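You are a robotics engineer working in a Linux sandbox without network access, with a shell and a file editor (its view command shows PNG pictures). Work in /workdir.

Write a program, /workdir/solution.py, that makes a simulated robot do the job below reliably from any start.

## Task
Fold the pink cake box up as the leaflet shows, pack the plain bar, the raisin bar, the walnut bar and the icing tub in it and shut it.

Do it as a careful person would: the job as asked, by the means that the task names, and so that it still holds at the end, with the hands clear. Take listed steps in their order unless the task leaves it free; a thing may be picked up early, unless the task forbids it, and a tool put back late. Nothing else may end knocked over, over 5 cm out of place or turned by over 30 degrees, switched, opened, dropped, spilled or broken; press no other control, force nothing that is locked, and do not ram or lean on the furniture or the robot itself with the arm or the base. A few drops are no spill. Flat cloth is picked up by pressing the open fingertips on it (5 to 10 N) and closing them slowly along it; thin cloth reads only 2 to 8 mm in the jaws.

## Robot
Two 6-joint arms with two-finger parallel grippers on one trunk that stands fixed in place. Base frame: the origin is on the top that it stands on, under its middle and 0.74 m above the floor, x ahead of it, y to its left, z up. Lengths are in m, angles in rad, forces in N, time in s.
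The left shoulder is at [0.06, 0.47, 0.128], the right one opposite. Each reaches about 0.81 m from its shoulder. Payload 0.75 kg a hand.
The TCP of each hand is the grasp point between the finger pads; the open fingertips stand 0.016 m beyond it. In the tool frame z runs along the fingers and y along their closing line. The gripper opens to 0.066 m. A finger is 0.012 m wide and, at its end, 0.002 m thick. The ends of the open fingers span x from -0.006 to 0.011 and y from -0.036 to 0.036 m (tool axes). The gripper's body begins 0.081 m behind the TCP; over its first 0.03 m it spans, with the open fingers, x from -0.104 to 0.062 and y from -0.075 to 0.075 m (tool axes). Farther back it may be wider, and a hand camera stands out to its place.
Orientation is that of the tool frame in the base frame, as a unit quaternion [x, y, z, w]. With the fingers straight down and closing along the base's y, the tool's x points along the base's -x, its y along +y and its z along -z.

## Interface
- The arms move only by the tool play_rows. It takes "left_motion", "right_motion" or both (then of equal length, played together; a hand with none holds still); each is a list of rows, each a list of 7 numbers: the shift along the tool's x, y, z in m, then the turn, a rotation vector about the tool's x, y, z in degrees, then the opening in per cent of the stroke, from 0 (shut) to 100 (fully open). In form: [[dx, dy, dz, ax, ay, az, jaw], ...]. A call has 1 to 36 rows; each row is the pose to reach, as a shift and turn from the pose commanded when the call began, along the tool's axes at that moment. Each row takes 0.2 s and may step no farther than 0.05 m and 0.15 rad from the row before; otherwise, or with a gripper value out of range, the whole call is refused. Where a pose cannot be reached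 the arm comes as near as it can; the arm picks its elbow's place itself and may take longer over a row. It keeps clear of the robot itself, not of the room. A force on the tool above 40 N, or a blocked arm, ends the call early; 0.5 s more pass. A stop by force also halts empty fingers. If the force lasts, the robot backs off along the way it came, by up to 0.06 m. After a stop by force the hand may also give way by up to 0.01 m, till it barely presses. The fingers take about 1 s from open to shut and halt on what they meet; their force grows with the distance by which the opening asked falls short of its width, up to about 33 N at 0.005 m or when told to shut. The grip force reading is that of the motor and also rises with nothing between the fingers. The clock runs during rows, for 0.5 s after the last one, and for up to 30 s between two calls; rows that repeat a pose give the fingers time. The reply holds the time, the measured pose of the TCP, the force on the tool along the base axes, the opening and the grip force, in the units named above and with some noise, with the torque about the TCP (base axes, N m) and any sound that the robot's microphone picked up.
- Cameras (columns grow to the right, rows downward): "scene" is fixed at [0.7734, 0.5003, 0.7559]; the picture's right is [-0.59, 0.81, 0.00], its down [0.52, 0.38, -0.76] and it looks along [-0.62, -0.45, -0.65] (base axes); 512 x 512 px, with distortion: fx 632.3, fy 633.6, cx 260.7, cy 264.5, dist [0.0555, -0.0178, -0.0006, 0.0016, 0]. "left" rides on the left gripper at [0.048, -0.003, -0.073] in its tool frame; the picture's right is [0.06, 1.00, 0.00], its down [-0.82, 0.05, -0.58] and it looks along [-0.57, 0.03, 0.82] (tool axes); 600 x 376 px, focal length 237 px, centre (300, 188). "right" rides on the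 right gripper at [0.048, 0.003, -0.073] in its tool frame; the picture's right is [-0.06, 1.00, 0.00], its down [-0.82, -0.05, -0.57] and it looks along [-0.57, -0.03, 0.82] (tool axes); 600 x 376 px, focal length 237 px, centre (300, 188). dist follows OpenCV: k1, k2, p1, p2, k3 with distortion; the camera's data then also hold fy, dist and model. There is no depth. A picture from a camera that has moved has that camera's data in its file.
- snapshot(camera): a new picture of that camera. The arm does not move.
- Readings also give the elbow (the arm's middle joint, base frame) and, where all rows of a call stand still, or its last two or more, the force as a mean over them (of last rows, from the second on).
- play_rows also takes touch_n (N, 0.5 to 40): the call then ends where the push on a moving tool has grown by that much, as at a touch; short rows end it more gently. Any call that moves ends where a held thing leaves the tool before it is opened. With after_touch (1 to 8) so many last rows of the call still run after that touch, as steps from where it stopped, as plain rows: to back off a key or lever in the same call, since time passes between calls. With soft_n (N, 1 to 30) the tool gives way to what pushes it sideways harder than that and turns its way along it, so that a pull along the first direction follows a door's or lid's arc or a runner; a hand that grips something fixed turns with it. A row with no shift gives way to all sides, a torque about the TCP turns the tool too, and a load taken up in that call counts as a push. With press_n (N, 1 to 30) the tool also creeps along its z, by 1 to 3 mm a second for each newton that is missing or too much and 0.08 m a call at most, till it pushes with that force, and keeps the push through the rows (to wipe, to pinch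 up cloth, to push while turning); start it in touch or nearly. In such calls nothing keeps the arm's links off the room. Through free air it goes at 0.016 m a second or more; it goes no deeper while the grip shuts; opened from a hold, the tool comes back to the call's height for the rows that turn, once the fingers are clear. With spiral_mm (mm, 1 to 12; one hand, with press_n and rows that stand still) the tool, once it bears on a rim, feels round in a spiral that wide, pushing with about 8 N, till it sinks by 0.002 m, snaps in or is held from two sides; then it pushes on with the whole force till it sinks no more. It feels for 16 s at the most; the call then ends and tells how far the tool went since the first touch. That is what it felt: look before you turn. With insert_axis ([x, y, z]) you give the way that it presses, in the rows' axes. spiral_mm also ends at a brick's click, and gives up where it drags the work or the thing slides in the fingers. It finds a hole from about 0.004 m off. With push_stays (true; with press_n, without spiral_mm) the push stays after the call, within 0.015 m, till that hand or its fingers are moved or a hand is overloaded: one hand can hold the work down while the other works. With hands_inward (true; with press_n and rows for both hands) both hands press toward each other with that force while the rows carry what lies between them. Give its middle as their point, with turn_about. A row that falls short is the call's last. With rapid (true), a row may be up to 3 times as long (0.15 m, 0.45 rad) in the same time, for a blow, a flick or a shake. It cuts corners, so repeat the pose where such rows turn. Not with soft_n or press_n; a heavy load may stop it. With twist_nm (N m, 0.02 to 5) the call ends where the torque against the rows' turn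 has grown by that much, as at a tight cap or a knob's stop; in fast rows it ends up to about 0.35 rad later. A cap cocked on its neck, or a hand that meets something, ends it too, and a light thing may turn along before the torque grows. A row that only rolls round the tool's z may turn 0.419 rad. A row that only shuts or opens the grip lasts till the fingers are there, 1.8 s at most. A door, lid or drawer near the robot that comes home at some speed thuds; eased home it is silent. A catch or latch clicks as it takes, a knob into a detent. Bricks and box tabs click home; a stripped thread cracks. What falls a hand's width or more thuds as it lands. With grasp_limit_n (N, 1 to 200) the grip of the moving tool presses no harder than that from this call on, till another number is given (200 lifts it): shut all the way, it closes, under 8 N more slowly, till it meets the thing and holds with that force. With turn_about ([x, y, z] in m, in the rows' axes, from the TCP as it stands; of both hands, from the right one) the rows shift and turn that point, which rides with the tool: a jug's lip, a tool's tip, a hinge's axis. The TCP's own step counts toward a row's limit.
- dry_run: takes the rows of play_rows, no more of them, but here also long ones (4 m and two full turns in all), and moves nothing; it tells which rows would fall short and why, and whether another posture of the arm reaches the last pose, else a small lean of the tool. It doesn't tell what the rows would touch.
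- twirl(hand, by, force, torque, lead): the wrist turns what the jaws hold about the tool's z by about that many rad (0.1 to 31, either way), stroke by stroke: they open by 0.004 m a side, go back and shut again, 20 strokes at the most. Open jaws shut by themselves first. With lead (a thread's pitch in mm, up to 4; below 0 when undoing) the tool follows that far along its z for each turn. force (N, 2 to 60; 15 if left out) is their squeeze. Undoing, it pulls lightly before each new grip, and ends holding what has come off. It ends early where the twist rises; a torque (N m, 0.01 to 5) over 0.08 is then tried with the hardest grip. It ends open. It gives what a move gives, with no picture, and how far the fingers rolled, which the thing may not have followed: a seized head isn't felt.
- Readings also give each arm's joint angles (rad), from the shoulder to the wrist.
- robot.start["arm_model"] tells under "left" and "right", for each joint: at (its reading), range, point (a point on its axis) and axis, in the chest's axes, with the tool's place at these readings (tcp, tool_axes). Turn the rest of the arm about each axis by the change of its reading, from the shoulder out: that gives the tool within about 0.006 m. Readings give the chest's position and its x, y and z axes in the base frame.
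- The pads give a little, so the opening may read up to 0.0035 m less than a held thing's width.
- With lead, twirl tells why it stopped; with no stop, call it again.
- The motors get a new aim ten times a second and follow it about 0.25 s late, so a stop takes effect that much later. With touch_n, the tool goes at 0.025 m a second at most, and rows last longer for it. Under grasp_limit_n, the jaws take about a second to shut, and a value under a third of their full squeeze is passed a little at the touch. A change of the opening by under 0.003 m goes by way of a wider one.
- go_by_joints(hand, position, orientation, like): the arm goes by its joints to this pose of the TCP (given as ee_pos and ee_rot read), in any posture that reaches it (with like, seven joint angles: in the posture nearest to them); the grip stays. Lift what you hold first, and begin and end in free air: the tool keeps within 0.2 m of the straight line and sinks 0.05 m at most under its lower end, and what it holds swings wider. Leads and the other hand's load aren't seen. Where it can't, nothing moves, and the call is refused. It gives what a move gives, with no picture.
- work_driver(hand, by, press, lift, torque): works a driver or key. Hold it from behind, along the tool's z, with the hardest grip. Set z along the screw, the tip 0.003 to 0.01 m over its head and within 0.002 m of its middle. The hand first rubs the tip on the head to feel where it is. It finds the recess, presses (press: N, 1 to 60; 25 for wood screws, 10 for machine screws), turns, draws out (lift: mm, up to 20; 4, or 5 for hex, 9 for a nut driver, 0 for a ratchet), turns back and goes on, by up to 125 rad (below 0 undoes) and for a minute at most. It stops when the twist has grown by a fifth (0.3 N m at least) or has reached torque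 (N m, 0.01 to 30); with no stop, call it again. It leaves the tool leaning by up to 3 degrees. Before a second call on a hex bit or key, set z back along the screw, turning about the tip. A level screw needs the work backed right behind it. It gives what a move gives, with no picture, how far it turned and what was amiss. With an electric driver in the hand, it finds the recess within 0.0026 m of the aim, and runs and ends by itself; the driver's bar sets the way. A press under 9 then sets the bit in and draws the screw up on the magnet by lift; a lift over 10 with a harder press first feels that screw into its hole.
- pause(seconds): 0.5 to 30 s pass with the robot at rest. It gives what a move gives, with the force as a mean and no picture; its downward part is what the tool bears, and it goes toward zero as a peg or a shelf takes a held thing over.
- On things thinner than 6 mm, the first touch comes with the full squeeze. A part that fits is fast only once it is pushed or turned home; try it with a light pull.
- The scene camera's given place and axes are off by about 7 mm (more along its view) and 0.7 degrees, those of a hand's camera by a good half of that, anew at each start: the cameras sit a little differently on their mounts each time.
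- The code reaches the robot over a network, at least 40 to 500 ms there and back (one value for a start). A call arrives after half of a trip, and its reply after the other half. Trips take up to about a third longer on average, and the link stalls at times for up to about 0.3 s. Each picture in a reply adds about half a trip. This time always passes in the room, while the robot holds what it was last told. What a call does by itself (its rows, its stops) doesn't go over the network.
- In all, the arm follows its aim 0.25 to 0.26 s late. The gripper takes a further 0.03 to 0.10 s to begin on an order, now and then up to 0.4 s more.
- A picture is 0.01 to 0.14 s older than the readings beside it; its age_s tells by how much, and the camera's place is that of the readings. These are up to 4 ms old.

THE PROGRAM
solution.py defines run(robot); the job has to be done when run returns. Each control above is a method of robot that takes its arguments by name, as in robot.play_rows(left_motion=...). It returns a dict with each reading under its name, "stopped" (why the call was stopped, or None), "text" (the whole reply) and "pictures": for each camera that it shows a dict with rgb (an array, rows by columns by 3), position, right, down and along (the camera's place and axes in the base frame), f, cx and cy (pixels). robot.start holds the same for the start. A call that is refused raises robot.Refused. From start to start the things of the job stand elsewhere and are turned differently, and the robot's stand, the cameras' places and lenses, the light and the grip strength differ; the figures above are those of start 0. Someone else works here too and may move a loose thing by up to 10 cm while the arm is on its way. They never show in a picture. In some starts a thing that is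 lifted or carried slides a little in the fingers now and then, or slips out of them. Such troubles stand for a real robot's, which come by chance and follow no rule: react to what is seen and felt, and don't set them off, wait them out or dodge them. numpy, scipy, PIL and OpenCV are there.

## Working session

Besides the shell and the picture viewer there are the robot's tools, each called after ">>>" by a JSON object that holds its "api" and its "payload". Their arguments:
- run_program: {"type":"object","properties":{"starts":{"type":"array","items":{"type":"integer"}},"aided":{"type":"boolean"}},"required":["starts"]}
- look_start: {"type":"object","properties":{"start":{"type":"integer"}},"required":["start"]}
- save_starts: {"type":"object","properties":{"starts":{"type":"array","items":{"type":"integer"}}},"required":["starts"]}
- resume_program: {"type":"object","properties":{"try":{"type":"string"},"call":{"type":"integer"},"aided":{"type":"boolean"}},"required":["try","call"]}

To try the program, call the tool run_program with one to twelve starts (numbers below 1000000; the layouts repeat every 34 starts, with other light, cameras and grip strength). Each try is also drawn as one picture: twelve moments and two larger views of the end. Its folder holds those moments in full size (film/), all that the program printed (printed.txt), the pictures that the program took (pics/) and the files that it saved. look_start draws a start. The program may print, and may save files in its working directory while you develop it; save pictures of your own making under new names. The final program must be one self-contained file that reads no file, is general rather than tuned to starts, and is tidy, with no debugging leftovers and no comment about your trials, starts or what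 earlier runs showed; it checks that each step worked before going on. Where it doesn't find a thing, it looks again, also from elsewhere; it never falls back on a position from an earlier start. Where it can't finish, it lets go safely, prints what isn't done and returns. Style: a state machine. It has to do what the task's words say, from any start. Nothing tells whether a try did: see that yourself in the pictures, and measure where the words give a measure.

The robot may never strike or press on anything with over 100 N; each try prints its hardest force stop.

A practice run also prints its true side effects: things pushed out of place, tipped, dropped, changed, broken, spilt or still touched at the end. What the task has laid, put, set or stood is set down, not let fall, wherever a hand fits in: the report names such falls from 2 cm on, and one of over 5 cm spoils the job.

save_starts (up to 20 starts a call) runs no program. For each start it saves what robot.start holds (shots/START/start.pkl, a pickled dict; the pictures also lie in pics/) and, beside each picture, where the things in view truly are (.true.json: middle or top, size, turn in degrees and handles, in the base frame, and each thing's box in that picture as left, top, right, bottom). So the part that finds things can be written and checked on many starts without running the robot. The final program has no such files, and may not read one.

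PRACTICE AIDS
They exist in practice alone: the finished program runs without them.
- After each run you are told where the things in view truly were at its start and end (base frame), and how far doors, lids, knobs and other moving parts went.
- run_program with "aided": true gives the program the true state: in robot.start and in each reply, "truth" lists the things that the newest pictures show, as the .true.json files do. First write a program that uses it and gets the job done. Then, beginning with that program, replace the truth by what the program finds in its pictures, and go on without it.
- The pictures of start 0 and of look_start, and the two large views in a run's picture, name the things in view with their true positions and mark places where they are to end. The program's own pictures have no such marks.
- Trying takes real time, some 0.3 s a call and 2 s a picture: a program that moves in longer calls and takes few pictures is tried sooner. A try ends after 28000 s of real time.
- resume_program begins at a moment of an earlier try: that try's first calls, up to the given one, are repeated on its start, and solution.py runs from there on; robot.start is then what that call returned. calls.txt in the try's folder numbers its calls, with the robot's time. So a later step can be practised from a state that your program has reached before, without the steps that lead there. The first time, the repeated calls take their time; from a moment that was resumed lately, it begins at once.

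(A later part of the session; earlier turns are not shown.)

```bash
cd /workdir; cat src/p0_math.py src/p1_blank.py src/p2_rig.py
```

```text
"""Fold the pink cake box, pack it and shut it.

Lengths are in mm, hinge and tool angles in degrees, joint angles in rad. A side is +1 (left) or -1 (right).
The box frame lies in the middle of the box's floor, x toward the front wall, y toward the left wall.
"""
import cv2
import numpy as np
from scipy import ndimage
from scipy.optimize import least_squares
from scipy.spatial.transform import Rotation

LEFT, RIGHT = 1, -1
SIDES = (RIGHT, LEFT)
UP = np.array([0.0, 0.0, 1.0])


class Failed(Exception):
    """A step cannot be finished."""


# ---------------------------------------------------------------- geometry

def vec(*values):
    return np.array(values, float)


def unit(v):
    return v / (np.linalg.norm(v, axis=-1, keepdims=True) + 1e-12)


def turn(rotvec):
    return Rotation.from_rotvec(rotvec).as_matrix()


def turn_of(matrix):
    return Rotation.from_matrix(matrix).as_rotvec()


def rx(a):
    c, s = np.cos(a), np.sin(a)
    return np.array([[1, 0, 0], [0, c, -s], [0, s, c]])


def ry(a):
    c, s = np.cos(a), np.sin(a)
    return np.array([[c, 0, s], [0, 1, 0], [-s, 0, c]])


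def rz(a):
    c, s = np.cos(a), np.sin(a)
    return np.array([[c, -s, 0], [s, c, 0], [0, 0, 1]])


def sin(degrees):
    return np.sin(np.radians(degrees))


def cos(degrees):
    return np.cos(np.radians(degrees))


def wrap(angle, period=360.0):
    return (angle + period / 2) % period - period / 2


# ---------------------------------------------------------------- the arms' kinematics

TOOL_AXES = np.array([[0, 0, 1.0], [0, 1, 0], [-1, 0, 0]])
UPPER_ARM, ELBOW_OFFSET, FOREARM, HAND, FINGERTIP = 300.0, 60.0, 300.0, 199.7, 16.0
JOINT_RANGE = np.array([[-3.05, 3.05], [-1.81, 1.22], [0.04, 3.1], [-3.05, 3.05], [-1.83, 2.19], [-3.05, 3.05]])
STROKE = 66.0


def tool(heading, pitch, roll=0.0):
    """The fingers point along a heading, pitch below level; with no roll the jaws close level, camera beneath."""
    return rz(np.radians(heading)) @ ry(np.radians(pitch)) @ TOOL_AXES @ rz(np.radians(roll))


def chain(side, q):
    """Axes and places of the six joints, and the pose of the fingertips."""
    shoulder = vec(60, 470 * side, 128)
    waist = rz(-side * q[0])
    elbow = shoulder + waist @ ry(q[1]) @ vec(ELBOW_OFFSET, 0, UPPER_ARM)
    forearm = waist @ ry(q[1] + q[2] - np.pi / 2) @ rx(-side * q[3])
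    wrist = elbow + forearm[:, 0] * FOREARM
    hand = forearm @ ry(q[4]) @ rx(-side * q[5]) @ TOOL_AXES
    axes = np.array([-side * UP, waist[:, 1], waist[:, 1], -side * forearm[:, 0], forearm[:, 1], -side * hand[:, 2]])
    places = np.array([shoulder, shoulder, elbow, wrist, wrist, wrist])
    return axes, places, wrist + hand[:, 2] * (HAND + FINGERTIP), hand


def forward(side, q):
    return chain(side, q)[2:]


def inverse(side, tip, hand, near):
    """The joint angles nearest to near that put the fingertips at a pose."""
    wrist = tip - hand[:, 2] * (HAND + FINGERTIP) - vec(60, 470 * side, 128)
    upper, bend = np.hypot(UPPER_ARM, ELBOW_OFFSET), np.arctan2(ELBOW_OFFSET, UPPER_ARM)
    reach = np.linalg.norm(wrist)
    if reach > upper + FOREARM - 0.5:
        raise Failed("a pose is out of reach")
    heading = np.arctan2(wrist[1], wrist[0])
    lift = np.arccos((upper ** 2 + reach ** 2 - FOREARM ** 2) / (2 * upper * reach))
    q1 = np.arctan2(np.hypot(*wrist[:2]), wrist[2]) - lift - bend
    q2 = np.pi + bend - np.arccos((upper ** 2 + FOREARM ** 2 - reach ** 2) / (2 * upper * FOREARM))
    m = (rz(heading) @ ry(q1 + q2 - np.pi / 2)).T @ hand @ TOOL_AXES.T
    options = [vec(-side * heading, q1, q2, -side * np.arctan2(g * m[1, 0], -g * m[2, 0]),
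                   g * np.arccos(np.clip(m[0, 0], -1, 1)), -side * np.arctan2(g * m[0, 1], g * m[0, 2]))
               for g in (1, -1)]
    return min(options, key=lambda q: np.abs(wrap(q - near, 2 * np.pi))[3:] @ vec(1, 1, 0.3))


# ---------------------------------------------------------------- the blank

def blank_panels():
    """Each panel's parent, a point on its crease, the crease's axis and its outline, on the flat blank."""
    def across(*half):
        return list(half) + [(x, -y) for x, y in reversed(half)]

    panels = {
        "floor": (None, None, None, across((-61, 96), (61, 96))),
        "front": ("floor", (61, 0), (0, -1), across((61, 93.5), (117, 93.5), (117, 10), (110, 7), (107, 0.1))),
        "back": ("floor", (-61, 0), (0, 1), across((-118, 93.5), (-61, 93.5))),
        "lid": ("back", (-118, 0), (0, 1), across((-238, 88), (-118, 88))),
        "tuck": ("lid", (-238, 0), (0, 1), across((-289, 70), (-285, 79.5), (-276, 83.5), (-238, 83.5))),
    }
    ear = [(63, 93.5), (115.5, 93.5), (113.5, 125), (100.5, 150), (66, 150), (63, 147)]
    wing = [(-119.5, 88), (-124.5, 101), (-137.5, 115), (-155, 127.5), (-171, 136), (-215, 136), (-231.5, 88)]
    for s in SIDES:
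        for kind, parent, crease, outline in (
                ("front ear", "front", 93.5, ear),
                ("back ear", "back", 93.5, [(-x, y) for x, y in ear]),
                ("wing", "lid", 88, wing),
                ("outer", "floor", 96, [(-61, 96), (61, 96), (61, 153), (-61, 153)]),
                ("top", ("outer", s), 153, [(-59, 153), (59, 153), (59, 157.7), (-59, 157.7)]),
                ("inner", ("top", s), 157.7, [(-57.5, 157.7), (57.5, 157.7), (55.5, 213), (-55.5, 213)])):
            panels[kind, s] = (parent, (0, s * crease), (s, 0), [(x, s * y) for x, y in outline])
    return panels


PANELS = blank_panels()
HINGES = [name for name in PANELS if name != "floor"]
HALF_CARD = 1.0


def rim_samples(outline, spacing=4.0):
    """Points along an outline, each with the outline's direction there."""
    corners = np.array([(x, y, 0.0) for x, y in outline])
    points, ways = [], []
    for a, b in zip(corners, np.roll(corners, -1, 0)):
        count = int(np.linalg.norm(b - a) / spacing)
        points += [a + (b - a) * (k + 0.5) / count for k in range(count)]
        ways += [unit(b - a)] * count
    return np.array(points), np.array(ways)


RIMS = {name: rim_samples(panel[3]) for name, panel in PANELS.items()}


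class Box:
    """Where the box lies and how far each crease is bent."""

    def __init__(self, x, y, yaw, angles=None):
        self.place = vec(x, y, yaw)
        self.angles = {name: 0.0 for name in HINGES} | (angles or {})

    def bent(self, angles):
        return Box(*self.place, self.angles | angles)

    @property
    def axes(self):
        return rz(np.radians(self.place[2]))

    def at(self, *point):
        return self.axes @ vec(*point) + vec(*self.place[:2], 0)

    def frames(self):
        """For each panel, the turn and shift that take its place on the flat blank into the base frame."""
        frames = {"floor": (self.axes, self.at(0, 0, HALF_CARD))}
        for name in HINGES:
            parent, crease, axis, _ = PANELS[name]
            axes, shift = frames[parent]
            bend, crease = turn(vec(*axis, 0) * np.radians(self.angles[name])), vec(*crease, 0)
            frames[name] = (axes @ bend, shift + axes @ (crease - bend @ crease))
        return frames

    def outlines(self):
        return {name: np.array([(x, y, 0.0) for x, y in PANELS[name][3]]) @ axes.T + shift
                for name, (axes, shift) in self.frames().items()}


# ---------------------------------------------------------------- moving the arms

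JOINT_FRICTION = vec(1.7, 12, 8, 2.7, 4, 2.7) / 1000
ROWS_PER_CALL = 36


def camera_mount(side):
    """Place and axes of a hand's camera in the frame of the fingertips."""
    along = unit(vec(-0.574, 0.034 * side, 0.818))
    right = vec(0.06 * side, 0.998, 0)
    right = unit(right - along * (right @ along))
    return vec(47.7, -2.7 * side, -73.2 - FINGERTIP), np.column_stack([right, np.cross(along, right), along])


def sag(side, q):
    """How far each joint's command lies beyond the joint when it only bears the arm."""
    axes, places, _, hand = chain(side, q)

    def rise(joint, arm):
        return np.cross(axes[joint], arm)[2]

    return vec(0, 44e-6 * rise(1, places[3] - places[1]), 23e-6 * rise(2, places[3] - places[2]),
               rise(3, 0.010 * hand[:, 2] - 0.0023 * hand[:, 0]), rise(4, 0.004 * hand[:, 2] - 0.001 * hand[:, 0]), 0)


class Arm:
    """One arm: its readings, their errors, and what it is believed to have been told."""

    def __init__(self, side, reading):
        self.side, self.name = side, "left" if side == LEFT else "right"
        self.errors = np.zeros(15)  # joint offsets, shift of the base, shift and turn of the camera
        self.way = np.zeros(6)  # the way each joint last went, -1 to 1
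        self.jaw = STROKE
        self.read(reading)
        self.resync()

    def read(self, reading):
        self.q = np.delete(reading[self.name + "_joint angles"], 2)
        self.force = vec(*reading[self.name + "_force"])
        self.width = 1000 * reading[self.name + "_width"]

    def resync(self):
        """Take the arm as standing free where it is read."""
        self.aim = self.q.copy()
        self.told = self.q + sag(self.side, self.q) + JOINT_FRICTION * self.way

    def pose(self, q=None, errors=None):
        """True pose of the fingertips."""
        errors = self.errors if errors is None else errors
        tip, hand = forward(self.side, (self.q if q is None else q) + errors[:6])
        return tip + errors[6:9], hand

    def camera(self, q, errors=None):
        errors = self.errors if errors is None else errors
        (tip, hand), (place, axes) = self.pose(q, errors), camera_mount(self.side)
        return tip + hand @ (place + errors[9:12]), hand @ turn(errors[12:15]) @ axes

    def joints(self, tip, hand, near=None):
        near = self.aim if near is None else near
        return inverse(self.side, tip - self.errors[6:9], hand, near) - self.errors[:6]

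    def line(self, waypoints, step=20.0, swing=7.0):
        """Rows along straight lines through (tip, hand, jaw) waypoints; None keeps a part as it is."""
        (tip, hand), jaw, q, rows = self.pose(self.aim), self.jaw, self.aim, []
        for waypoint in waypoints:
            new_tip, new_hand, new_jaw = (*waypoint, None, None)[:3]
            shift = np.zeros(3) if new_tip is None else new_tip - tip
            twist = np.zeros(3) if new_hand is None else turn_of(new_hand @ hand.T)
            opening = 0.0 if new_jaw is None else new_jaw - jaw
            count = int(max(np.linalg.norm(shift) / step, np.degrees(np.linalg.norm(twist)) / swing,
                            abs(opening) / 13) + 0.999) or 1
            for k in np.arange(1, count + 1) / count:
                q = self.joints(tip + shift * k, turn(twist * k) @ hand, q)
                rows.append((q, jaw + opening * k))
            tip, hand, jaw = tip + shift, turn(twist) @ hand, jaw + opening
        return rows

    def still(self, count):
        return [(self.aim, self.jaw)] * count

    def sweep(self, goal, jaw=None):
        """Rows straight through the joints to a posture."""
        poses = [forward(self.side, self.aim + (goal - self.aim) * k / 12) for k in range(13)]
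        count = int(12 * max(max(np.linalg.norm(b[0] - a[0]) / 36, np.linalg.norm(turn_of(b[1] @ a[1].T)) / 0.115)
                             for a, b in zip(poses, poses[1:]))) + 1
        return [(self.aim + (goal - self.aim) * (k + 1) / count, self.jaw if jaw is None else jaw)
                for k in range(count)]

    def encode(self, rows):
        """Rows as the robot takes them, led by what sag and friction will take away."""
        tip, hand = forward(self.side, self.told)
        origin, motion = tip - hand[:, 2] * FINGERTIP, []
        for q, jaw in rows:
            if (q < JOINT_RANGE[:, 0]).any() or (q > JOINT_RANGE[:, 1]).any():
                raise Failed(f"a pose is beyond the joints of the {self.name} arm")
            self.way = np.clip(self.way + (q - self.aim) / 0.002, -1, 1)
            self.aim, self.jaw = q, jaw
            self.told = q + sag(self.side, q) + JOINT_FRICTION * self.way
            new_tip, new_hand = forward(self.side, self.told)
            shift = hand.T @ (new_tip - new_hand[:, 2] * FINGERTIP - origin) / 1000
            motion.append([*map(float, shift), *map(float, np.degrees(turn_of(hand.T @ new_hand))),
                           float(np.clip(100 * jaw / STROKE, 0, 100))])
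        return motion


class Rig:
    """Both arms and the cameras."""

    def __init__(self, robot):
        self.robot = robot
        self.arms = {side: Arm(side, robot.start) for side in SIDES}
        self.scene_pose = None
        self.reply = robot.start

    def take(self, reply):
        self.reply = reply
        for arm in self.arms.values():
            arm.read(reply)

    def play(self, rows, free=True, **options):
        """Play rows of one arm or both; tells why they were stopped, if they were."""
        length = max(map(len, rows.values()))
        rows = {arm: own + own[-1:] * (length - len(own)) for arm, own in rows.items()}
        for first in range(0, length, ROWS_PER_CALL):
            motions = {arm.name + "_motion": arm.encode(own[first:first + ROWS_PER_CALL]) for arm, own in rows.items()}
            self.take(self.robot.play_rows(**motions, **options))
            if self.reply["stopped"]:
                break
        if free or self.reply["stopped"]:
            for arm in rows:
                arm.resync()
        return self.reply["stopped"]

    def move(self, arm, *waypoints, step=20.0, swing=7.0, free=True, **options):
        return self.play({arm: arm.line(waypoints, step, swing)}, free, **options)

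    def settle(self, arm, tip, hand, tolerance=1.2):
        """Take out what a move through free air has left undone."""
        for _ in range(3):
            now_tip, now_hand = arm.pose()
            if np.linalg.norm(now_tip - tip) < tolerance and np.linalg.norm(turn_of(hand @ now_hand.T)) < 0.02:
                break
            self.move(arm, (tip, hand), (None,))

    def reach(self, arm, *waypoints, **options):
        self.move(arm, *waypoints, **options)
        self.settle(arm, *waypoints[-1][:2])

    def swing_to(self, arm, tip, hand, jaw=None):
        """Go to a pose through the joints, with the wrist bent downward."""
        goal = arm.joints(tip, hand, vec(0, 0, 0, 0, 1.5, 0))
        self.play({arm: arm.sweep(goal, jaw)})

    def press(self, rows, force, stays=False):
        """Play rows while pressing down on what lies just below the fingertips."""
        down = unit(sum(forward(arm.side, arm.told)[1].T @ -UP for arm in rows))
        return self.play(rows, False, press_n=force, insert_axis=list(map(float, down)),
                         **({"push_stays": True} if stays else {}))

    def pause(self, seconds):
        self.take(self.robot.pause(seconds=seconds))

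    def look(self, arm=None):
        """A new picture of a hand's camera, or of the scene camera."""
        name = arm.name if arm else "scene"
        view = View(self.robot.snapshot(camera=name)["pictures"][name])
        if arm:
            place, axes = camera_mount(arm.side)
            hand = view.axes @ axes.T
            view.arm, view.q = arm, inverse(arm.side, view.place - hand @ place, hand, arm.q)
            view.place, view.axes = arm.camera(view.q)
        elif self.scene_pose:
            view.place, view.axes = self.scene_pose
        return view
```

```bash
cd /workdir; cat src/p3_vision.py src/p4_job.py
```

```text
# ---------------------------------------------------------------- seeing the card

def sample(image, uv):
    return ndimage.map_coordinates(image, [uv[..., 1], uv[..., 0]], order=1, mode="nearest")


class View:
    """A picture, its camera, and which of its pixels show card or bare table."""

    def __init__(self, picture):
        self.rgb = np.asarray(picture["rgb"])
        self.place = 1000 * vec(*picture["position"])
        self.axes = Rotation.from_matrix(np.column_stack([picture[k] for k in ("right", "down", "along")])).as_matrix()
        self.focal = vec(picture["f"], picture.get("fy") or picture["f"])
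        self.centre = vec(picture["cx"], picture["cy"])
        self.lens = picture.get("dist")
        self.arm = self.q = None
        red, green, blue = np.moveaxis(cv2.GaussianBlur(self.rgb.astype(np.float32), (0, 0), 0.7) + 4, 2, 0)
        self.magenta, self.warmth, self.light = np.log(red * blue / green ** 2), np.log(red / blue), red
        self.rosiness = (red + blue) / 2 - green
        likely = (self.magenta > 0.17) & (red > 110) & (np.abs(self.warmth - 0.25) < 0.3)
        magenta, warmth = (np.median(self.magenta[likely]), np.median(self.warmth[likely])) if likely.sum() > 300 \
            else (0.33, 0.25)
        self.card = ((self.magenta > magenta - 0.17) & (np.abs(self.warmth - warmth - 0.03) < 0.2)
                     & (red > 70)).astype(np.float32)
        self.table = ((self.magenta < magenta - 0.39) & (np.abs(self.warmth - warmth + 0.25) < 0.2)
                      & (green > 60)).astype(np.float32)

    def project(self, points):
        local = (points - self.place) @ self.axes
        depth = np.maximum(local[..., 2], 5.0)
        x, y = local[..., 0] / depth, local[..., 1] / depth
        if self.lens is not None:
            k1, k2, p1, p2, k3 = self.lens
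            r = np.minimum(x * x + y * y, 1.0)
            gain = 1 + k1 * r + k2 * r ** 2 + k3 * r ** 3
            x, y = x * gain + 2 * p1 * x * y + p2 * (r + 2 * x * x), y * gain + p1 * (r + 2 * y * y) + 2 * p2 * x * y
        return np.stack([x, y], -1) * self.focal + self.centre

    def holds(self, uv):
        rows, columns = self.card.shape
        return (uv[..., 0] > 1) & (uv[..., 0] < columns - 2) & (uv[..., 1] > 1) & (uv[..., 1] < rows - 2)

    def cover(self, polygons):
        """Mask of what some polygons in space cover in the picture."""
        mask = np.zeros(self.card.shape, np.uint8)
        for corners in polygons:
            depth, kept = (corners - self.place) @ self.axes[:, 2] - 10, []
            for a, b, da, db in zip(corners, np.roll(corners, -1, 0), depth, np.roll(depth, -1)):
                kept += [a] * int(da > 0) + ([a + (b - a) * da / (da - db)] if da * db < 0 else [])
            if len(kept) > 2:
                cv2.fillPoly(mask, [np.round(self.project(np.array(kept)) * 8).astype(np.int32)], 1, cv2.LINE_8, 3)
        return mask

    def on_plane(self, image, xs, ys, height):
        """An image laid out on a level plane: rows along x, columns along y."""
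        grid = np.stack(np.meshgrid(xs, ys, [height], indexing="ij"), -1)[:, :, 0]
        uv = self.project(grid)
        uv[(grid - self.place) @ self.axes[:, 2] < 10] = -9
        return cv2.remap(image, *np.moveaxis(uv.astype(np.float32), 2, 0), cv2.INTER_LINEAR)


def find_blank(views, cell=4.0):
    """The flat blank's rough place, by trying every place and turn on the table; and the share of it that shows."""
    xs, ys = np.arange(-320, 720, cell), np.arange(-640, 560, cell)
    card = np.max([view.on_plane(view.card, xs, ys, 2) for view in views], 0)
    table = np.max([view.on_plane(view.table, xs, ys, 2) for view in views], 0)
    half, best = int(320 / cell), (-np.inf, None)
    for yaw in range(-60, 61, 2):
        shape = np.zeros((2 * half + 1, 2 * half + 1), np.float32)
        for corners in Box(0, 0, yaw).outlines().values():
            cv2.fillPoly(shape, [np.round((corners[:, 1::-1] / cell + half) * 8).astype(np.int32)], 1, cv2.LINE_8, 3)
        border = cv2.dilate(shape, np.ones((9, 9))) - shape
        score = (cv2.matchTemplate(card, shape - border, cv2.TM_CCORR)
                 - cv2.matchTemplate(table, shape, cv2.TM_CCORR)) / shape.sum()
        i, j = np.unravel_index(np.argmax(score), score.shape)
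        if score[i, j] > best[0]:
            best = (score[i, j], Box(xs[i + half], ys[j + half], yaw))
    return best[1], best[0]


def match_edges(view, box, radius):
    """Pair the box's silhouette with the card's edges in a picture: points, panels, gradients and misses in px."""
    frames, outlines = box.frames(), box.outlines()
    points = np.vstack([RIMS[name][0] @ axes.T + shift for name, (axes, shift) in frames.items()])
    ways = np.vstack([RIMS[name][1] @ axes.T for name, (axes, _) in frames.items()])
    owners = np.concatenate([[k] * len(RIMS[name][0]) for k, name in enumerate(frames)])
    faces = np.array([axes[:, 2] for axes, _ in frames.values()])[owners]
    uv = view.project(points)
    slope = np.stack([view.project(points + e * 0.1) - uv for e in np.eye(3)], -1) * 10
    normal = unit(np.einsum("nij,nj->ni", slope, ways)) @ np.array([[0, 1], [-1, 0]])
    cover = view.cover(outlines.values()).astype(np.float32)
    sides = [np.max([sample(cover, uv + s * d * normal) for d in (2.5, 5)], 0) > 0.3 for s in (1, -1)]
    normal[sides[0]] *= -1
    gradient = np.einsum("ni,nij->nj", normal, slope)
    keep = (sides[0] != sides[1]) & view.holds(uv) & ((points - view.place) @ view.axes[:, 2] > 25)
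    points, owners, normal, gradient, uv, faces = (a[keep] for a in (points, owners, normal, gradient, uv, faces))
    uv = uv + normal * HALF_CARD * np.abs((gradient * faces).sum(1))[:, None]

    offsets = np.arange(-radius - 3, radius + 3.1, 0.5)
    line = uv[:, None] + offsets[:, None] * normal[:, None]
    card, bare, inside = (np.cumsum(np.pad(a, ((0, 0), (1, 0))), 1) / 6 for a in (
        sample(view.card, line), sample(view.table, line), view.holds(line).astype(float)))
    score = (2 * card[:, 6:-6] - card[:, :-12] - card[:, 12:]) * (inside[:, 12:] - inside[:, :-12] > 1.99)
    offsets, each = offsets[5:-6] + 0.25, np.arange(len(uv))
    best = np.argmax(score + 0.3 * (bare[:, 12:] - bare[:, 6:-6]) - 0.3 * np.abs(offsets) / radius, 1)
    miss = offsets[best]
    profile = sample(view.rosiness, uv[:, None] + (miss[:, None] + np.arange(-3, 3.1, 0.5))[..., None] * normal[:, None])
    high, low = profile[:, :2].mean(1)[:, None], profile[:, -2:].mean(1)[:, None]
    miss = miss + 6.5 * (np.clip((profile - low) / np.maximum(high - low, 1), 0, 1).mean(1) - 0.5)
    beyond = uv + (miss + 3)[:, None] * normal
    weight = np.where(sample(view.table, beyond) > 0.5, 1.0, np.where(sample(view.light, beyond) > 75, 0.4, 0.1))
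    weight = weight * (score[each, best] > 0.7)
    return points, owners, gradient, miss, weight


def fit_box(views, box, radii, place_sd=(1e-3,) * 3, angle_sd=None, camera_sd=(1.0, 0.004)):
    """Move the box, its creases and the cameras, each within its doubt, till the silhouettes fit the pictures.

    Gives the box, the information matrix (box, creases, cameras) and the number of edge points that agree.
    """
    angle_sd = angle_sd or {}
    box, names, order = box.bent({}), list(angle_sd), list(PANELS)
    first = 3 + len(names)
    prior = 1 / vec(*place_sd, *angle_sd.values(), *([camera_sd[0]] * 3 + [camera_sd[1]] * 3) * len(views)) ** 2
    total = np.zeros(len(prior))
    carried = {name: [name] for name in names}
    for family in carried.values():
        for name in HINGES:
            family += [name] if PANELS[name][0] in family else []
    for radius in radii:
        frames, blocks = box.frames(), []
        for k, view in enumerate(views):
            points, owners, gradient, miss, weight = match_edges(view, box, radius)
            slopes = np.zeros((len(points), len(prior)))
            slopes[:, :2] = gradient[:, :2]
            slopes[:, 2] = np.radians(np.cross(points - box.at(0, 0, 0), gradient)[:, 2])
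            for column, name in enumerate(names, 3):
                (axes, shift), (_, crease, axis, _) = frames[name], PANELS[name]
                moment = np.cross(points - axes @ vec(*crease, 0) - shift, gradient) @ (axes @ vec(*axis, 0))
                slopes[:, column] = np.radians(moment) * np.isin(owners, [order.index(n) for n in carried[name]])
            slopes[:, first + 6 * k:first + 6 * k + 6] = -np.c_[gradient, np.cross(points - view.place, gradient)]
            blocks.append((slopes, miss, weight))
        slopes, miss, weight = (np.concatenate(parts) for parts in zip(*blocks))
        scale, trust = max(radius / 4, 0.7), weight / (1 + (miss / radius) ** 2)
        for _ in range(6):
            information = slopes.T @ (slopes * trust[:, None]) / (2 * scale) ** 2
            step = np.linalg.solve(information + np.diag(prior), slopes.T @ (trust * miss) / (2 * scale) ** 2 - prior * total)
            trust = weight / (1 + ((miss - slopes @ step) / scale) ** 2) ** 2
        total += step
        box.place += step[:3]
        for name, change in zip(names, step[3:]):
            box.angles[name] += change
        for view, change in zip(views, step[first:].reshape(-1, 6)):
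            view.place, view.axes = view.place + change[:3], turn(change[3:]) @ view.axes
    return box, information, float(trust.sum())


ERROR_SD = vec(0.012, 0.012, 0.012, 0.06, 0.05, 0.06, 5, 5, 5, 3, 3, 3, 0.005, 0.005, 0.005)


FINGER_CORNERS = np.array([[7.0, -33.3, 0], [7.0, 33.3, 0]])


def corner_rays(arm, errors):
    """Where the far corners of the open fingertips lie before the hand's camera, at unit depth."""
    place, axes = camera_mount(arm.side)
    local = (FINGER_CORNERS - place - errors[9:12]) @ turn(errors[12:15]) @ axes
    return local[:, :2] / local[:, 2:]


def find_fingertips(arm, views):
    """The same corners as the pictures show them: the fingers are what stays dark in all of them."""
    light = np.percentile([view.light for view in views], 85, axis=0)
    rays = []
    for ray, inward in zip(corner_rays(arm, np.zeros(15)), (1, -1)):
        offsets = np.stack(np.meshgrid(*[np.arange(-28, 28, 0.25)] * 2), -1)
        uv = ray * views[0].focal + views[0].centre + offsets
        patch = sample(light, uv)
        dark = uv[patch < 0.45 * np.percentile(patch, 2) + 0.55 * np.percentile(patch, 90)]
        if not 0.03 < len(dark) / patch.size < 0.7:
            return None
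        rays.append((dark[np.argmax(dark @ vec(0.55 * inward, -0.84))] - views[0].centre) / views[0].focal)
    return np.array(rays)


def calibrate(rig, box, sightings, fingertips):
    """The arms' errors and the blank's place that best explain where the hand cameras were seen to be.

    A sighting is (arm, joints, camera place and axes in the box frame, root of their information matrix).
    """
    def misfit(x):
        errors, there = {RIGHT: x[3:18] * ERROR_SD, LEFT: x[18:] * ERROR_SD}, Box(*(box.place + x[:3]))
        parts = [x[:3] / 50, x[3:]]
        for arm, q, place, axes, root in sightings:
            own_place, own_axes = arm.camera(q, errors[arm.side])
            miss = root @ np.r_[there.axes.T @ (own_place - there.at(0, 0, 0)) - place,
                                turn_of(there.axes.T @ own_axes @ axes.T)]
            parts.append(miss / (1 + (miss @ miss) / 20) ** 0.35)
        for arm, rays in fingertips.items():
            miss = (corner_rays(arm, errors[arm.side]) - rays).ravel() / 0.005
            parts.append(miss / (1 + (miss @ miss) / 20) ** 0.35)
        return np.concatenate(parts)

    start = np.r_[np.zeros(3), rig.arms[RIGHT].errors / ERROR_SD, rig.arms[LEFT].errors / ERROR_SD]
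    result = least_squares(misfit, start, method="lm", xtol=1e-4, ftol=1e-4)
    rig.arms[RIGHT].errors, rig.arms[LEFT].errors = result.x[3:18] * ERROR_SD, result.x[18:] * ERROR_SD
    return Box(*(box.place + result.x[:3])), result.fun[33:]


def sight(view, box, doubt):
    """Where a hand's camera was, seen from the flat blank; None if too little of the blank shows."""
    radii = [r for r in (50, 50, 35, 35, 25, 18, 12, 8, 6, 4, 3, 3) if r <= 50 * doubt]
    _, information, support = fit_box([view], box, radii, camera_sd=(20 * doubt, 0.08 * doubt))
    if support < 40:
        return None
    into_box = np.kron(np.eye(2), box.axes.T)
    spread = np.linalg.inv(information[3:, 3:] + np.diag([1e-4] * 3 + [10.0] * 3))
    spread = into_box @ spread @ into_box.T + np.diag([0.6 ** 2] * 3 + [0.002 ** 2] * 3)
    return (view.arm, view.q, box.axes.T @ (view.place - box.at(0, 0, 0)), box.axes.T @ view.axes,
            np.linalg.inv(np.linalg.cholesky(spread)))


# ---------------------------------------------------------------- the job

SURVEY = ((0, 88, 0, 330), (0, 70, 0, 210), (20, 75, 70, 260), (10, 55, 90, 220), (35, 55, 0, 260), (-15, 50, 0, 280),
          (-10, 60, -80, 230), (0, 80, -90, 200))


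def facing(side, heading, pitch, roll=0.0):
    """A tool that points from its arm's side toward the other; headings above 0 turn it toward the robot."""
    return tool(-side * (90 + heading), pitch, -side * roll)


class Job:
    def __init__(self, robot):
        self.rig = Rig(robot)
        self.arms = self.rig.arms
        self.box = None

    def park(self, *sides):
        self.rig.play({self.arms[s]: self.arms[s].sweep(vec(0.2, -0.45, 1.75, 0, 1.7, 0), STROKE) for s in sides})

    def aim_camera(self, arm, target, hand, distance):
        """Swing a hand to where its camera sees a point just beyond the fingertips."""
        place = hand @ camera_mount(arm.side)[0]
        self.rig.swing_to(arm, target + unit(place) * distance - place, hand, STROKE)

    def find(self):
        self.park(*SIDES)
        self.box, share = find_blank([self.rig.look()])

    def survey(self):
        """Learn each arm's errors from pictures of the flat blank."""
        sightings, fingertips = [], {}
        for side in SIDES:
            arm, views = self.arms[side], []
            for heading, pitch, roll, distance in SURVEY:
                target = vec(max(self.box.place[0] - 10, 200), max(self.box.place[1], -60), 0)
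                self.aim_camera(arm, target, facing(side, heading, pitch, roll), distance)
                views.append(self.rig.look(arm))
                seen = sight(views[-1], self.box, 1.0 if sum(s[0] is arm for s in sightings) < 3 else 0.5)
                if seen:
                    sightings.append(seen)
                    self.box, _ = calibrate(self.rig, self.box, sightings, fingertips)
            rays = find_fingertips(arm, views)
            if rays is not None:
                fingertips[arm] = rays
            self.park(side)
        self.box, misses = calibrate(self.rig, self.box, sightings, fingertips)
        print("survey", np.linalg.norm(misses[:6 * len(sightings)].reshape(-1, 6), axis=1), misses[6 * len(sightings):])
```

```bash
cd /workdir; cat dev/lib.py dev/ex.py dev/st.py dev/dry.py dev/t_dry.py solution.py
```

```text
"""development: loads src/p*.py into one namespace"""
import glob,pickle,json,sys,os,time
for _f in sorted(glob.glob('/workdir/src/p[0-9]*.py')): exec(compile(open(_f).read(),_f,'exec'))
np.set_printoptions(precision=1,suppress=True,linewidth=170)
def overlay(view,box,name=None,col=(255,255,0)):
    im=cv2.resize(np.ascontiguousarray(view.rgb[...,::-1]),None,fx=2,fy=2,interpolation=cv2.INTER_CUBIC)
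    for P in box.outlines().values():
        for a,b in zip(P,np.roll(P,-1,0)):
            Q=a+(b-a)*np.linspace(0,1,12)[:,None]; Q=Q[(Q-view.place)@view.axes[:,2]>15]
            if len(Q)>1: cv2.polylines(im,[np.round((view.project(Q)*2+.5)*8).astype(np.int32)],False,col,1,cv2.LINE_AA,3)
    if name: cv2.imwrite(name,im)
    return im
TN={'front wall':'front','back wall':'back','lid':'lid','tuck flap':'tuck'}
for _n,_s in(('left',-1),('right',1)):
    for _a,_b in(('front ear','front ear'),('back ear','back ear'),('lid wing','wing'),('outer wall','outer'),('wall top','top'),('inner wall','inner')): TN[f'{_n} {_a}']=(_b,_s)
def sn(k): return k if isinstance(k,str) else {'front ear':'fe','back ear':'be','outer':'out','inner':'in'}.get(k[0],k[0])+'+-'[k[1]<0]
class Spy:
    """counts calls, keeps truth, saves the job's state for resuming"""
    def __init__(s,robot,resume=None):
        s.r=robot; s.start=robot.start; s.Refused=robot.Refused; s.n=0; s.T={}; s.states={}; s.log=[]; s.resume=resume; s.job=None; s.keep(robot.start)
    def keep(s,r):
        for t in r.get('truth') or []: s.T[t['name'].replace('pink cake box ','')]=dict(t,n=s.n)
    def __getattr__(s,name):
        def call(**kw):
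            s.n+=1; r=getattr(s.r,name)(**kw); s.keep(r)
            if r.get('stopped'): print(f'  STOP[{s.n}]',r['stopped'][:110])
            for k in r:
                if 'sound' in k or 'heard' in k: print(f'  SOUND[{s.n}]',k,r[k])
            if name=='snapshot':
                c=kw['camera']; cv2.imwrite(f'{s.n:03d}_{c}.png',r['pictures'][c]['rgb'][...,::-1])
            s.log.append((s.n,name,{k:v for k,v in r.items() if k not in('pictures','truth','text')},{c:{k:v for k,v in p.items() if k!='rgb'} for c,p in r.get('pictures',{}).items()},s.truebox() if s.T else None,{a.side:a.errors.copy() for a in s.job.arms.values()} if s.job else None))
            return r
        return call
    def attach(s,job):
        s.job=job
        if s.resume:
            st=pickle.load(open(f'/workdir/runs/{s.resume[0]}/state{s.resume[1]}.pkl','rb')); s.n=s.resume[1]
            s.T={**st['T'],**{k:dict(v,n=s.n) for k,v in s.T.items()}}
            for side,d in st['arms'].items(): job.arms[side].__dict__.update(d)
            for k,v in st['job'].items(): setattr(job,k,v)
            job.box=Box(*st['box'][0],st['box'][1]); job.rig.scene_pose=st['scene']
        return job
    def mark(s,tag=''):
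        j=s.job
        pickle.dump(dict(T=s.T,arms={k:dict(a.__dict__) for k,a in j.arms.items()},box=(j.box.place,j.box.angles),scene=j.rig.scene_pose,
            job={k:v for k,v in j.__dict__.items() if k not in('rig','arms','box','sightings') and not callable(v)}),open(f'state{s.n}.pkl','wb'))
        pickle.dump(s.log,open('log.pkl','wb')); print(f'MARK {s.n} {tag}')
    def truebox(s):
        b=s.T['pink cake box']; return vec(b['centre'][0]*1000,b['centre'][1]*1000,wrap(b['yaw']-90,180)),{TN[k]:t['now'] for k,t in s.T.items() if k in TN},b['tilt'],b['centre'][2]*1000
    def tr(s,tag=''):
        p,A,tilt,z=s.truebox()
        print(f'[{s.n}] {tag} box{p}'+(f' tilt{tilt} z{z:.0f}' if tilt or z>1.5 else ''),' '.join(f"{sn(TN[k])}={t['now']:.0f}" for k,t in s.T.items() if k in TN and t['n']==s.n and abs(t['now'])>1.5))
    def st(s,arm,tag=''):
        b=s.job.box; p=b.axes.T@(arm.pose()[0]-b.at(0,0,0)); print(f'[{s.n}] {tag} {arm.name[0]} tip{p} F{b.axes.T@arm.force} w{arm.width:.0f}')
    def sync(s):
        p,A,_,_=s.truebox(); s.job.box=Box(*p,A); return s.job.box
def begin(robot,resume=None):
    d=Spy(robot,resume); j=d.attach(Job(d)); return d,j,j.rig,j.arms[LEFT],j.arms[RIGHT]
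from lib import *
def hold(j,arm,X=0,Y=20,pitch=55,force=12,heading=0,roll=0,stays=True,jaw=0):
    H=j.box.axes@facing(arm.side,heading,pitch,roll); p=j.box.at(X,Y*arm.side,8)
    j.rig.swing_to(arm,p+UP*110,H,jaw); j.rig.reach(arm,(p,H)); j.rig.press({arm:arm.still(10)},force,stays)
def unhold(j,*arms,up=100):
    for a in arms: a.resync()
    j.rig.play({a:a.line([(a.pose()[0]+UP*25,)],8) for a in arms}); j.rig.play({a:a.line([(a.pose()[0]+UP*(up-20),)]) for a in arms})
def gauge(d,j):
    off=j.box.place-d.truebox()[0]
    for a in j.arms.values(): a.errors[6:8]-=off[:2]
    d.sync()
def drag(d,j,goal):
    rig=j.rig; A=list(j.arms.values()); H={a:facing(a.side,0,70,0) for a in A}
    for a in A:
        p=j.box.at(0,122*a.side,7); rig.swing_to(a,p+UP*80,H[a],0); rig.reach(a,(p,H[a]))
    rig.press({a:a.still(8) for a in A},5)
    diff=vec(*goal)-j.box.place; n=int(max(np.hypot(*diff[:2])/6,abs(diff[2])/2))+2
    rows={a:a.line([(Box(*(j.box.place+diff*(k+1)/n)).at(0,122*a.side,7),) for k in range(n)],50)+[] for a in A}
    rig.press(rows,5); unhold(j,*A); d.tr('dragged'); d.sync()
def lowfinger(H,jaw):
    y=H[:,1]*np.sign(-H[2,1]); return y*jaw/2
from ex import *
def follow(d,j,arm,wps,step=6,limit=25,**kw):
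    """wps: (tag,tip in box frame,H in box frame,jaw,assumed angles)"""
    b=j.box
    for tag,p,H,jaw,A in wps:
        j.box=b.bent(A); st=j.rig.move(arm,(b.at(*p),b.axes@H,jaw),step=step,free=False,**kw); d.tr(tag); d.st(arm,'   ') if getattr(d,'verbose',0) else 0
        if st or np.linalg.norm(arm.force)>limit: print('force',arm.force); return False
    return True
def front_wall(d,j):
    rig,L,R=j.rig,j.arms[LEFT],j.arms[RIGHT]; b=j.box
    H=facing(RIGHT,50,40,0)
    rig.swing_to(R,b.at(140,-25,70),b.axes@H,0); rig.reach(R,(b.at(135,-25,-18),b.axes@H),(b.at(116,-25,-14),b.axes@H))
    w=[]
    for a,r,p,act in((8,55,40,25),(35,50,40,55),(60,46,40,75),(90,44,40,100),(120,44,42,122),(140,44,45,137),(153,44,48,146)):
        w.append((a,vec(61+r*cos(a),-25,1+r*sin(a))+vec(sin(a),0,-cos(a))*5,facing(RIGHT,50,p,0),0,{'front':act}))
    follow(d,j,R,w); R.resync(); j.box=b.bent({'front':83}); rig.move(R,(b.at(50,-25,65),),(b.at(100,-45,90),),step=10,free=False); R.resync(); d.tr('rest')
def pry(d,j,arm,edge,heading,pitch=68,roll=90,depth=3):
    rig,b=j.rig,j.box; H=b.axes@tool(heading,pitch,roll); off=lowfinger(H,66); u=b.axes@vec(cos(heading),sin(heading),0); e=b.at(*edge,0)
    rig.swing_to(arm,e-u*7+UP*90-off,H,66); rig.reach(arm,(e-u*7+UP*4-off,H))
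    rig.press({arm:arm.still(10)},2); d.st(arm,'down'); z0=(arm.pose()[0]+off)[2]
    rig.press({arm:arm.line([(e+u*depth+UP*4-off,H)],0.8)},2); d.st(arm,f'in {(arm.pose()[0]+off-e)@u:.1f} z{(arm.pose()[0]+off)[2]:.1f}/{z0:.1f}'); d.tr()
    return H,off,u,e
def back_lift(d,j):
    rig,R=j.rig,j.arms[RIGHT]; b=j.box
    H,off,u,e=pry(d,j,R,(-223,-112),19,roll=ROLL)
    R.aim=R.joints(R.pose(R.aim)[0]*[1,1,0]+UP*R.pose()[0][2],H)
    w=[]
    for t in (2,5,10,18,28,38,48):
        A={'back':t,'lid':.62*t,('wing',-1):.2*t}; ax,sh=Box(0,0,0,A).frames()['wing',-1]
        p=ax@vec(-223+3,-112+1,-1)+sh; Hb=tool(19,68-max(0,t-10)*.9,ROLL)
        w.append((t,p-lowfinger(Hb,66),Hb,66,A))
    follow(d,j,R,w)
ROLL=90
"""kinematic dry runs with clearances"""
from lib import *
from scipy.spatial import cKDTree,ConvexHull
import model
def cloud(arm,q,jaw):
    ax,pl,tip,H=chain(arm.side,q); G={n:P@H.T+tip for n,P in model.gsurf(jaw).items()}
    u=unit(pl[3]-pl[2]); F=np.column_stack([u,ax[4],np.cross(u,ax[4])]); G['fore']=FORE@F.T+pl[2]
    return G
FORE=model.surf(model.boxp((0,315),(-28,28),(-22,22)),12)
def pancloud(box):
    return {sn(n):model.surf(np.vstack([P+s*.9*unit(np.cross(P[1]-P[0],P[2]-P[0])) for s in(1,-1)]),3) for n,P in box.outlines().items()}
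class DryRig(Rig):
    def __init__(s,job,edge=365):
        st={}
        for n in('left','right'): st.update({n+'_joint angles':[.2,-.45,0,1.75,0,1.7,0],n+'_force':[0,0,0],n+'_width':.066})
        s.arms={k:Arm(k,st) for k in SIDES}; s.job=job; s.edge=edge; s.scene_pose=None; s.reply={'stopped':None}; s.worst={}; s.calls=0; s.panels=True; s.quiet=False
    def note(s,k,v):
        if v<s.worst.get(k,(1e9,))[0]: s.worst[k]=(v,s.calls)
    def play(s,rows,free=True,**o):
        s.calls+=1; n=max(map(len,rows.values()))
        pc={k:cKDTree(v) for k,v in pancloud(s.job.box).items()} if s.panels else {}
        for k in range(n):
            for a,own in rows.items():
                q,jaw=own[min(k,len(own)-1)]; t0,H0=forward(a.side,a.q); t1,H1=forward(a.side,q)
                s.note('step',50-np.linalg.norm(t1-t0)); s.note('dq',60-np.degrees(abs(q-a.q).max()))
                a.q=a.aim=a.told=q; a.jaw=a.width=jaw
                m=np.minimum(q-JOINT_RANGE[:,0],JOINT_RANGE[:,1]-q); s.note(f'{a.name[0]}.q{m.argmin()}',np.degrees(m.min())); s.note(a.name[0]+'.sing',abs(np.degrees(q[4])))
            if k%2 and k<n-1: continue
            C={a:cloud(a,a.q,a.jaw) for a in s.arms.values()}; A,B=C.values(); t=cKDTree(np.vstack(list(B.values())))
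            for nm,P in A.items(): s.note('hands.'+nm,t.query(P,distance_upper_bound=60)[0].min())
            for a in rows:
                for nm,P in C[a].items():
                    tag=a.name[0]+'.'+nm
                    if nm[0]!='f' or nm=='fore' : s.note(tag+'/table',np.where(P[:,0]>s.edge,np.hypot(P[:,0]-s.edge,np.maximum(P[:,2],0)),P[:,2]).min())
                    s.note(tag+'/pole',(np.hypot(P[:,0],P[:,1])-np.where(P[:,2]<100,50,20)).min())
                    if nm[0]!='f' or nm=='fore' or free:
                        for pn,t in pc.items():
                            if nm[0]=='f' and nm!='fore' and s.job.box.outlines()[[k for k in PANELS if sn(k)==pn][0]][:,2].max()<3: continue
                            s.note(tag+'/'+pn,t.query(P,distance_upper_bound=20)[0].min())
    def settle(s,*a,**k): pass
    def pause(s,t): pass
    def look(s,arm=None): return None
    def report(s,tag,lim=12):
        print(tag,' '.join(f'{k}={v[0]:.0f}@{v[1]}' for k,v in s.worst.items() if v[0]<(lim if not k.startswith(('hands','step')) else 25 if k[0]=='h' else 3))); s.worst={}
    def draw(s,name,views=((0,25),(-90,10),(0,90)),sc=1.0):
        b=s.job.box; o=b.at(0,0,0); G=[{n:(P@chain(a.side,a.q)[3].T+chain(a.side,a.q)[2]-o)@b.axes for n,P in model.grip(a.jaw).items()} for a in s.arms.values()]
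        A={n:(P-o)@b.axes for n,P in b.outlines().items()}
        im=np.hstack([model.draw(A,G,v,sc=sc,size=400,mid=(-20,0,70)) for v in views])
        if name: cv2.imwrite(f'/workdir/v/{name}.png',im)
        return im
class DrySpy:
    def __init__(s,j): s.j=j; s.n=0
    def tr(s,*a): pass
    def st(s,*a): pass
    def sync(s): pass
    def mark(s,tag=''): s.j.rig.report(tag)
def dry(edge=365,angles=None,y=-95):
    j=Job.__new__(Job); j.rig=DryRig(j,edge); j.arms=j.rig.arms; j.box=Box(edge-80,y,0,angles); j.edge=edge
    return DrySpy(j),j,j.rig,j.arms[LEFT],j.arms[RIGHT]
from dry import *
import st; from st import *
for edge in(365,308):
  for st.ROLL in(90,-90):
    d,j,rig,L,R=dry(edge)
    hold(j,L,-15,45,45,16); d.mark('hold'); front_wall(d,j); d.mark('front')
    j.park(RIGHT); back_lift(d,j); d.mark('back'); 
    if edge==365: im=rig.draw(None) if st.ROLL>0 else np.vstack([im,rig.draw(None)])
cv2.imwrite('/workdir/v/a.png',im)
import sys; sys.path.insert(0,'/workdir/dev')
from ex import *
def run(robot):
    d,j,rig,L,R=begin(robot,('017_start18',36))
    drag(d,j,(285,-95,0)); j.park(RIGHT,LEFT); rig.look(); d.mark('dragged')
    hold(j,L,-15,50,50); d.st(L,'hold'); d.mark('held')
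    b=j.box; H=b.axes@facing(RIGHT,50,45,0)
    rig.swing_to(R,b.at(135,-45,80),H,0); rig.look(R); rig.reach(R,(b.at(135,-45,-25),H),(b.at(108,-45,-20),H)); d.tr('under'); d.st(R)
    for a,r,p in((20,47,45),(50,42,45),(90,42,45),(110,42,50),(125,42,55),(135,42,60),(145,42,65),(155,42,65),(165,42,65)):
        H=b.axes@facing(RIGHT,50,p,0); n=vec(sin(a),0,-cos(a))
        st=rig.move(R,(b.at(*(vec(61+r*cos(a),-45,1+r*sin(a))+n*5)),H),step=6,free=False); d.tr(a); d.st(R)
        if st or np.linalg.norm(R.force)>22: break
    rig.look(); d.mark('over')
    R.resync(); rig.move(R,(b.at(100,-45,90),H),step=8); d.tr('rest'); rig.pause(10); d.tr('rest10')
```

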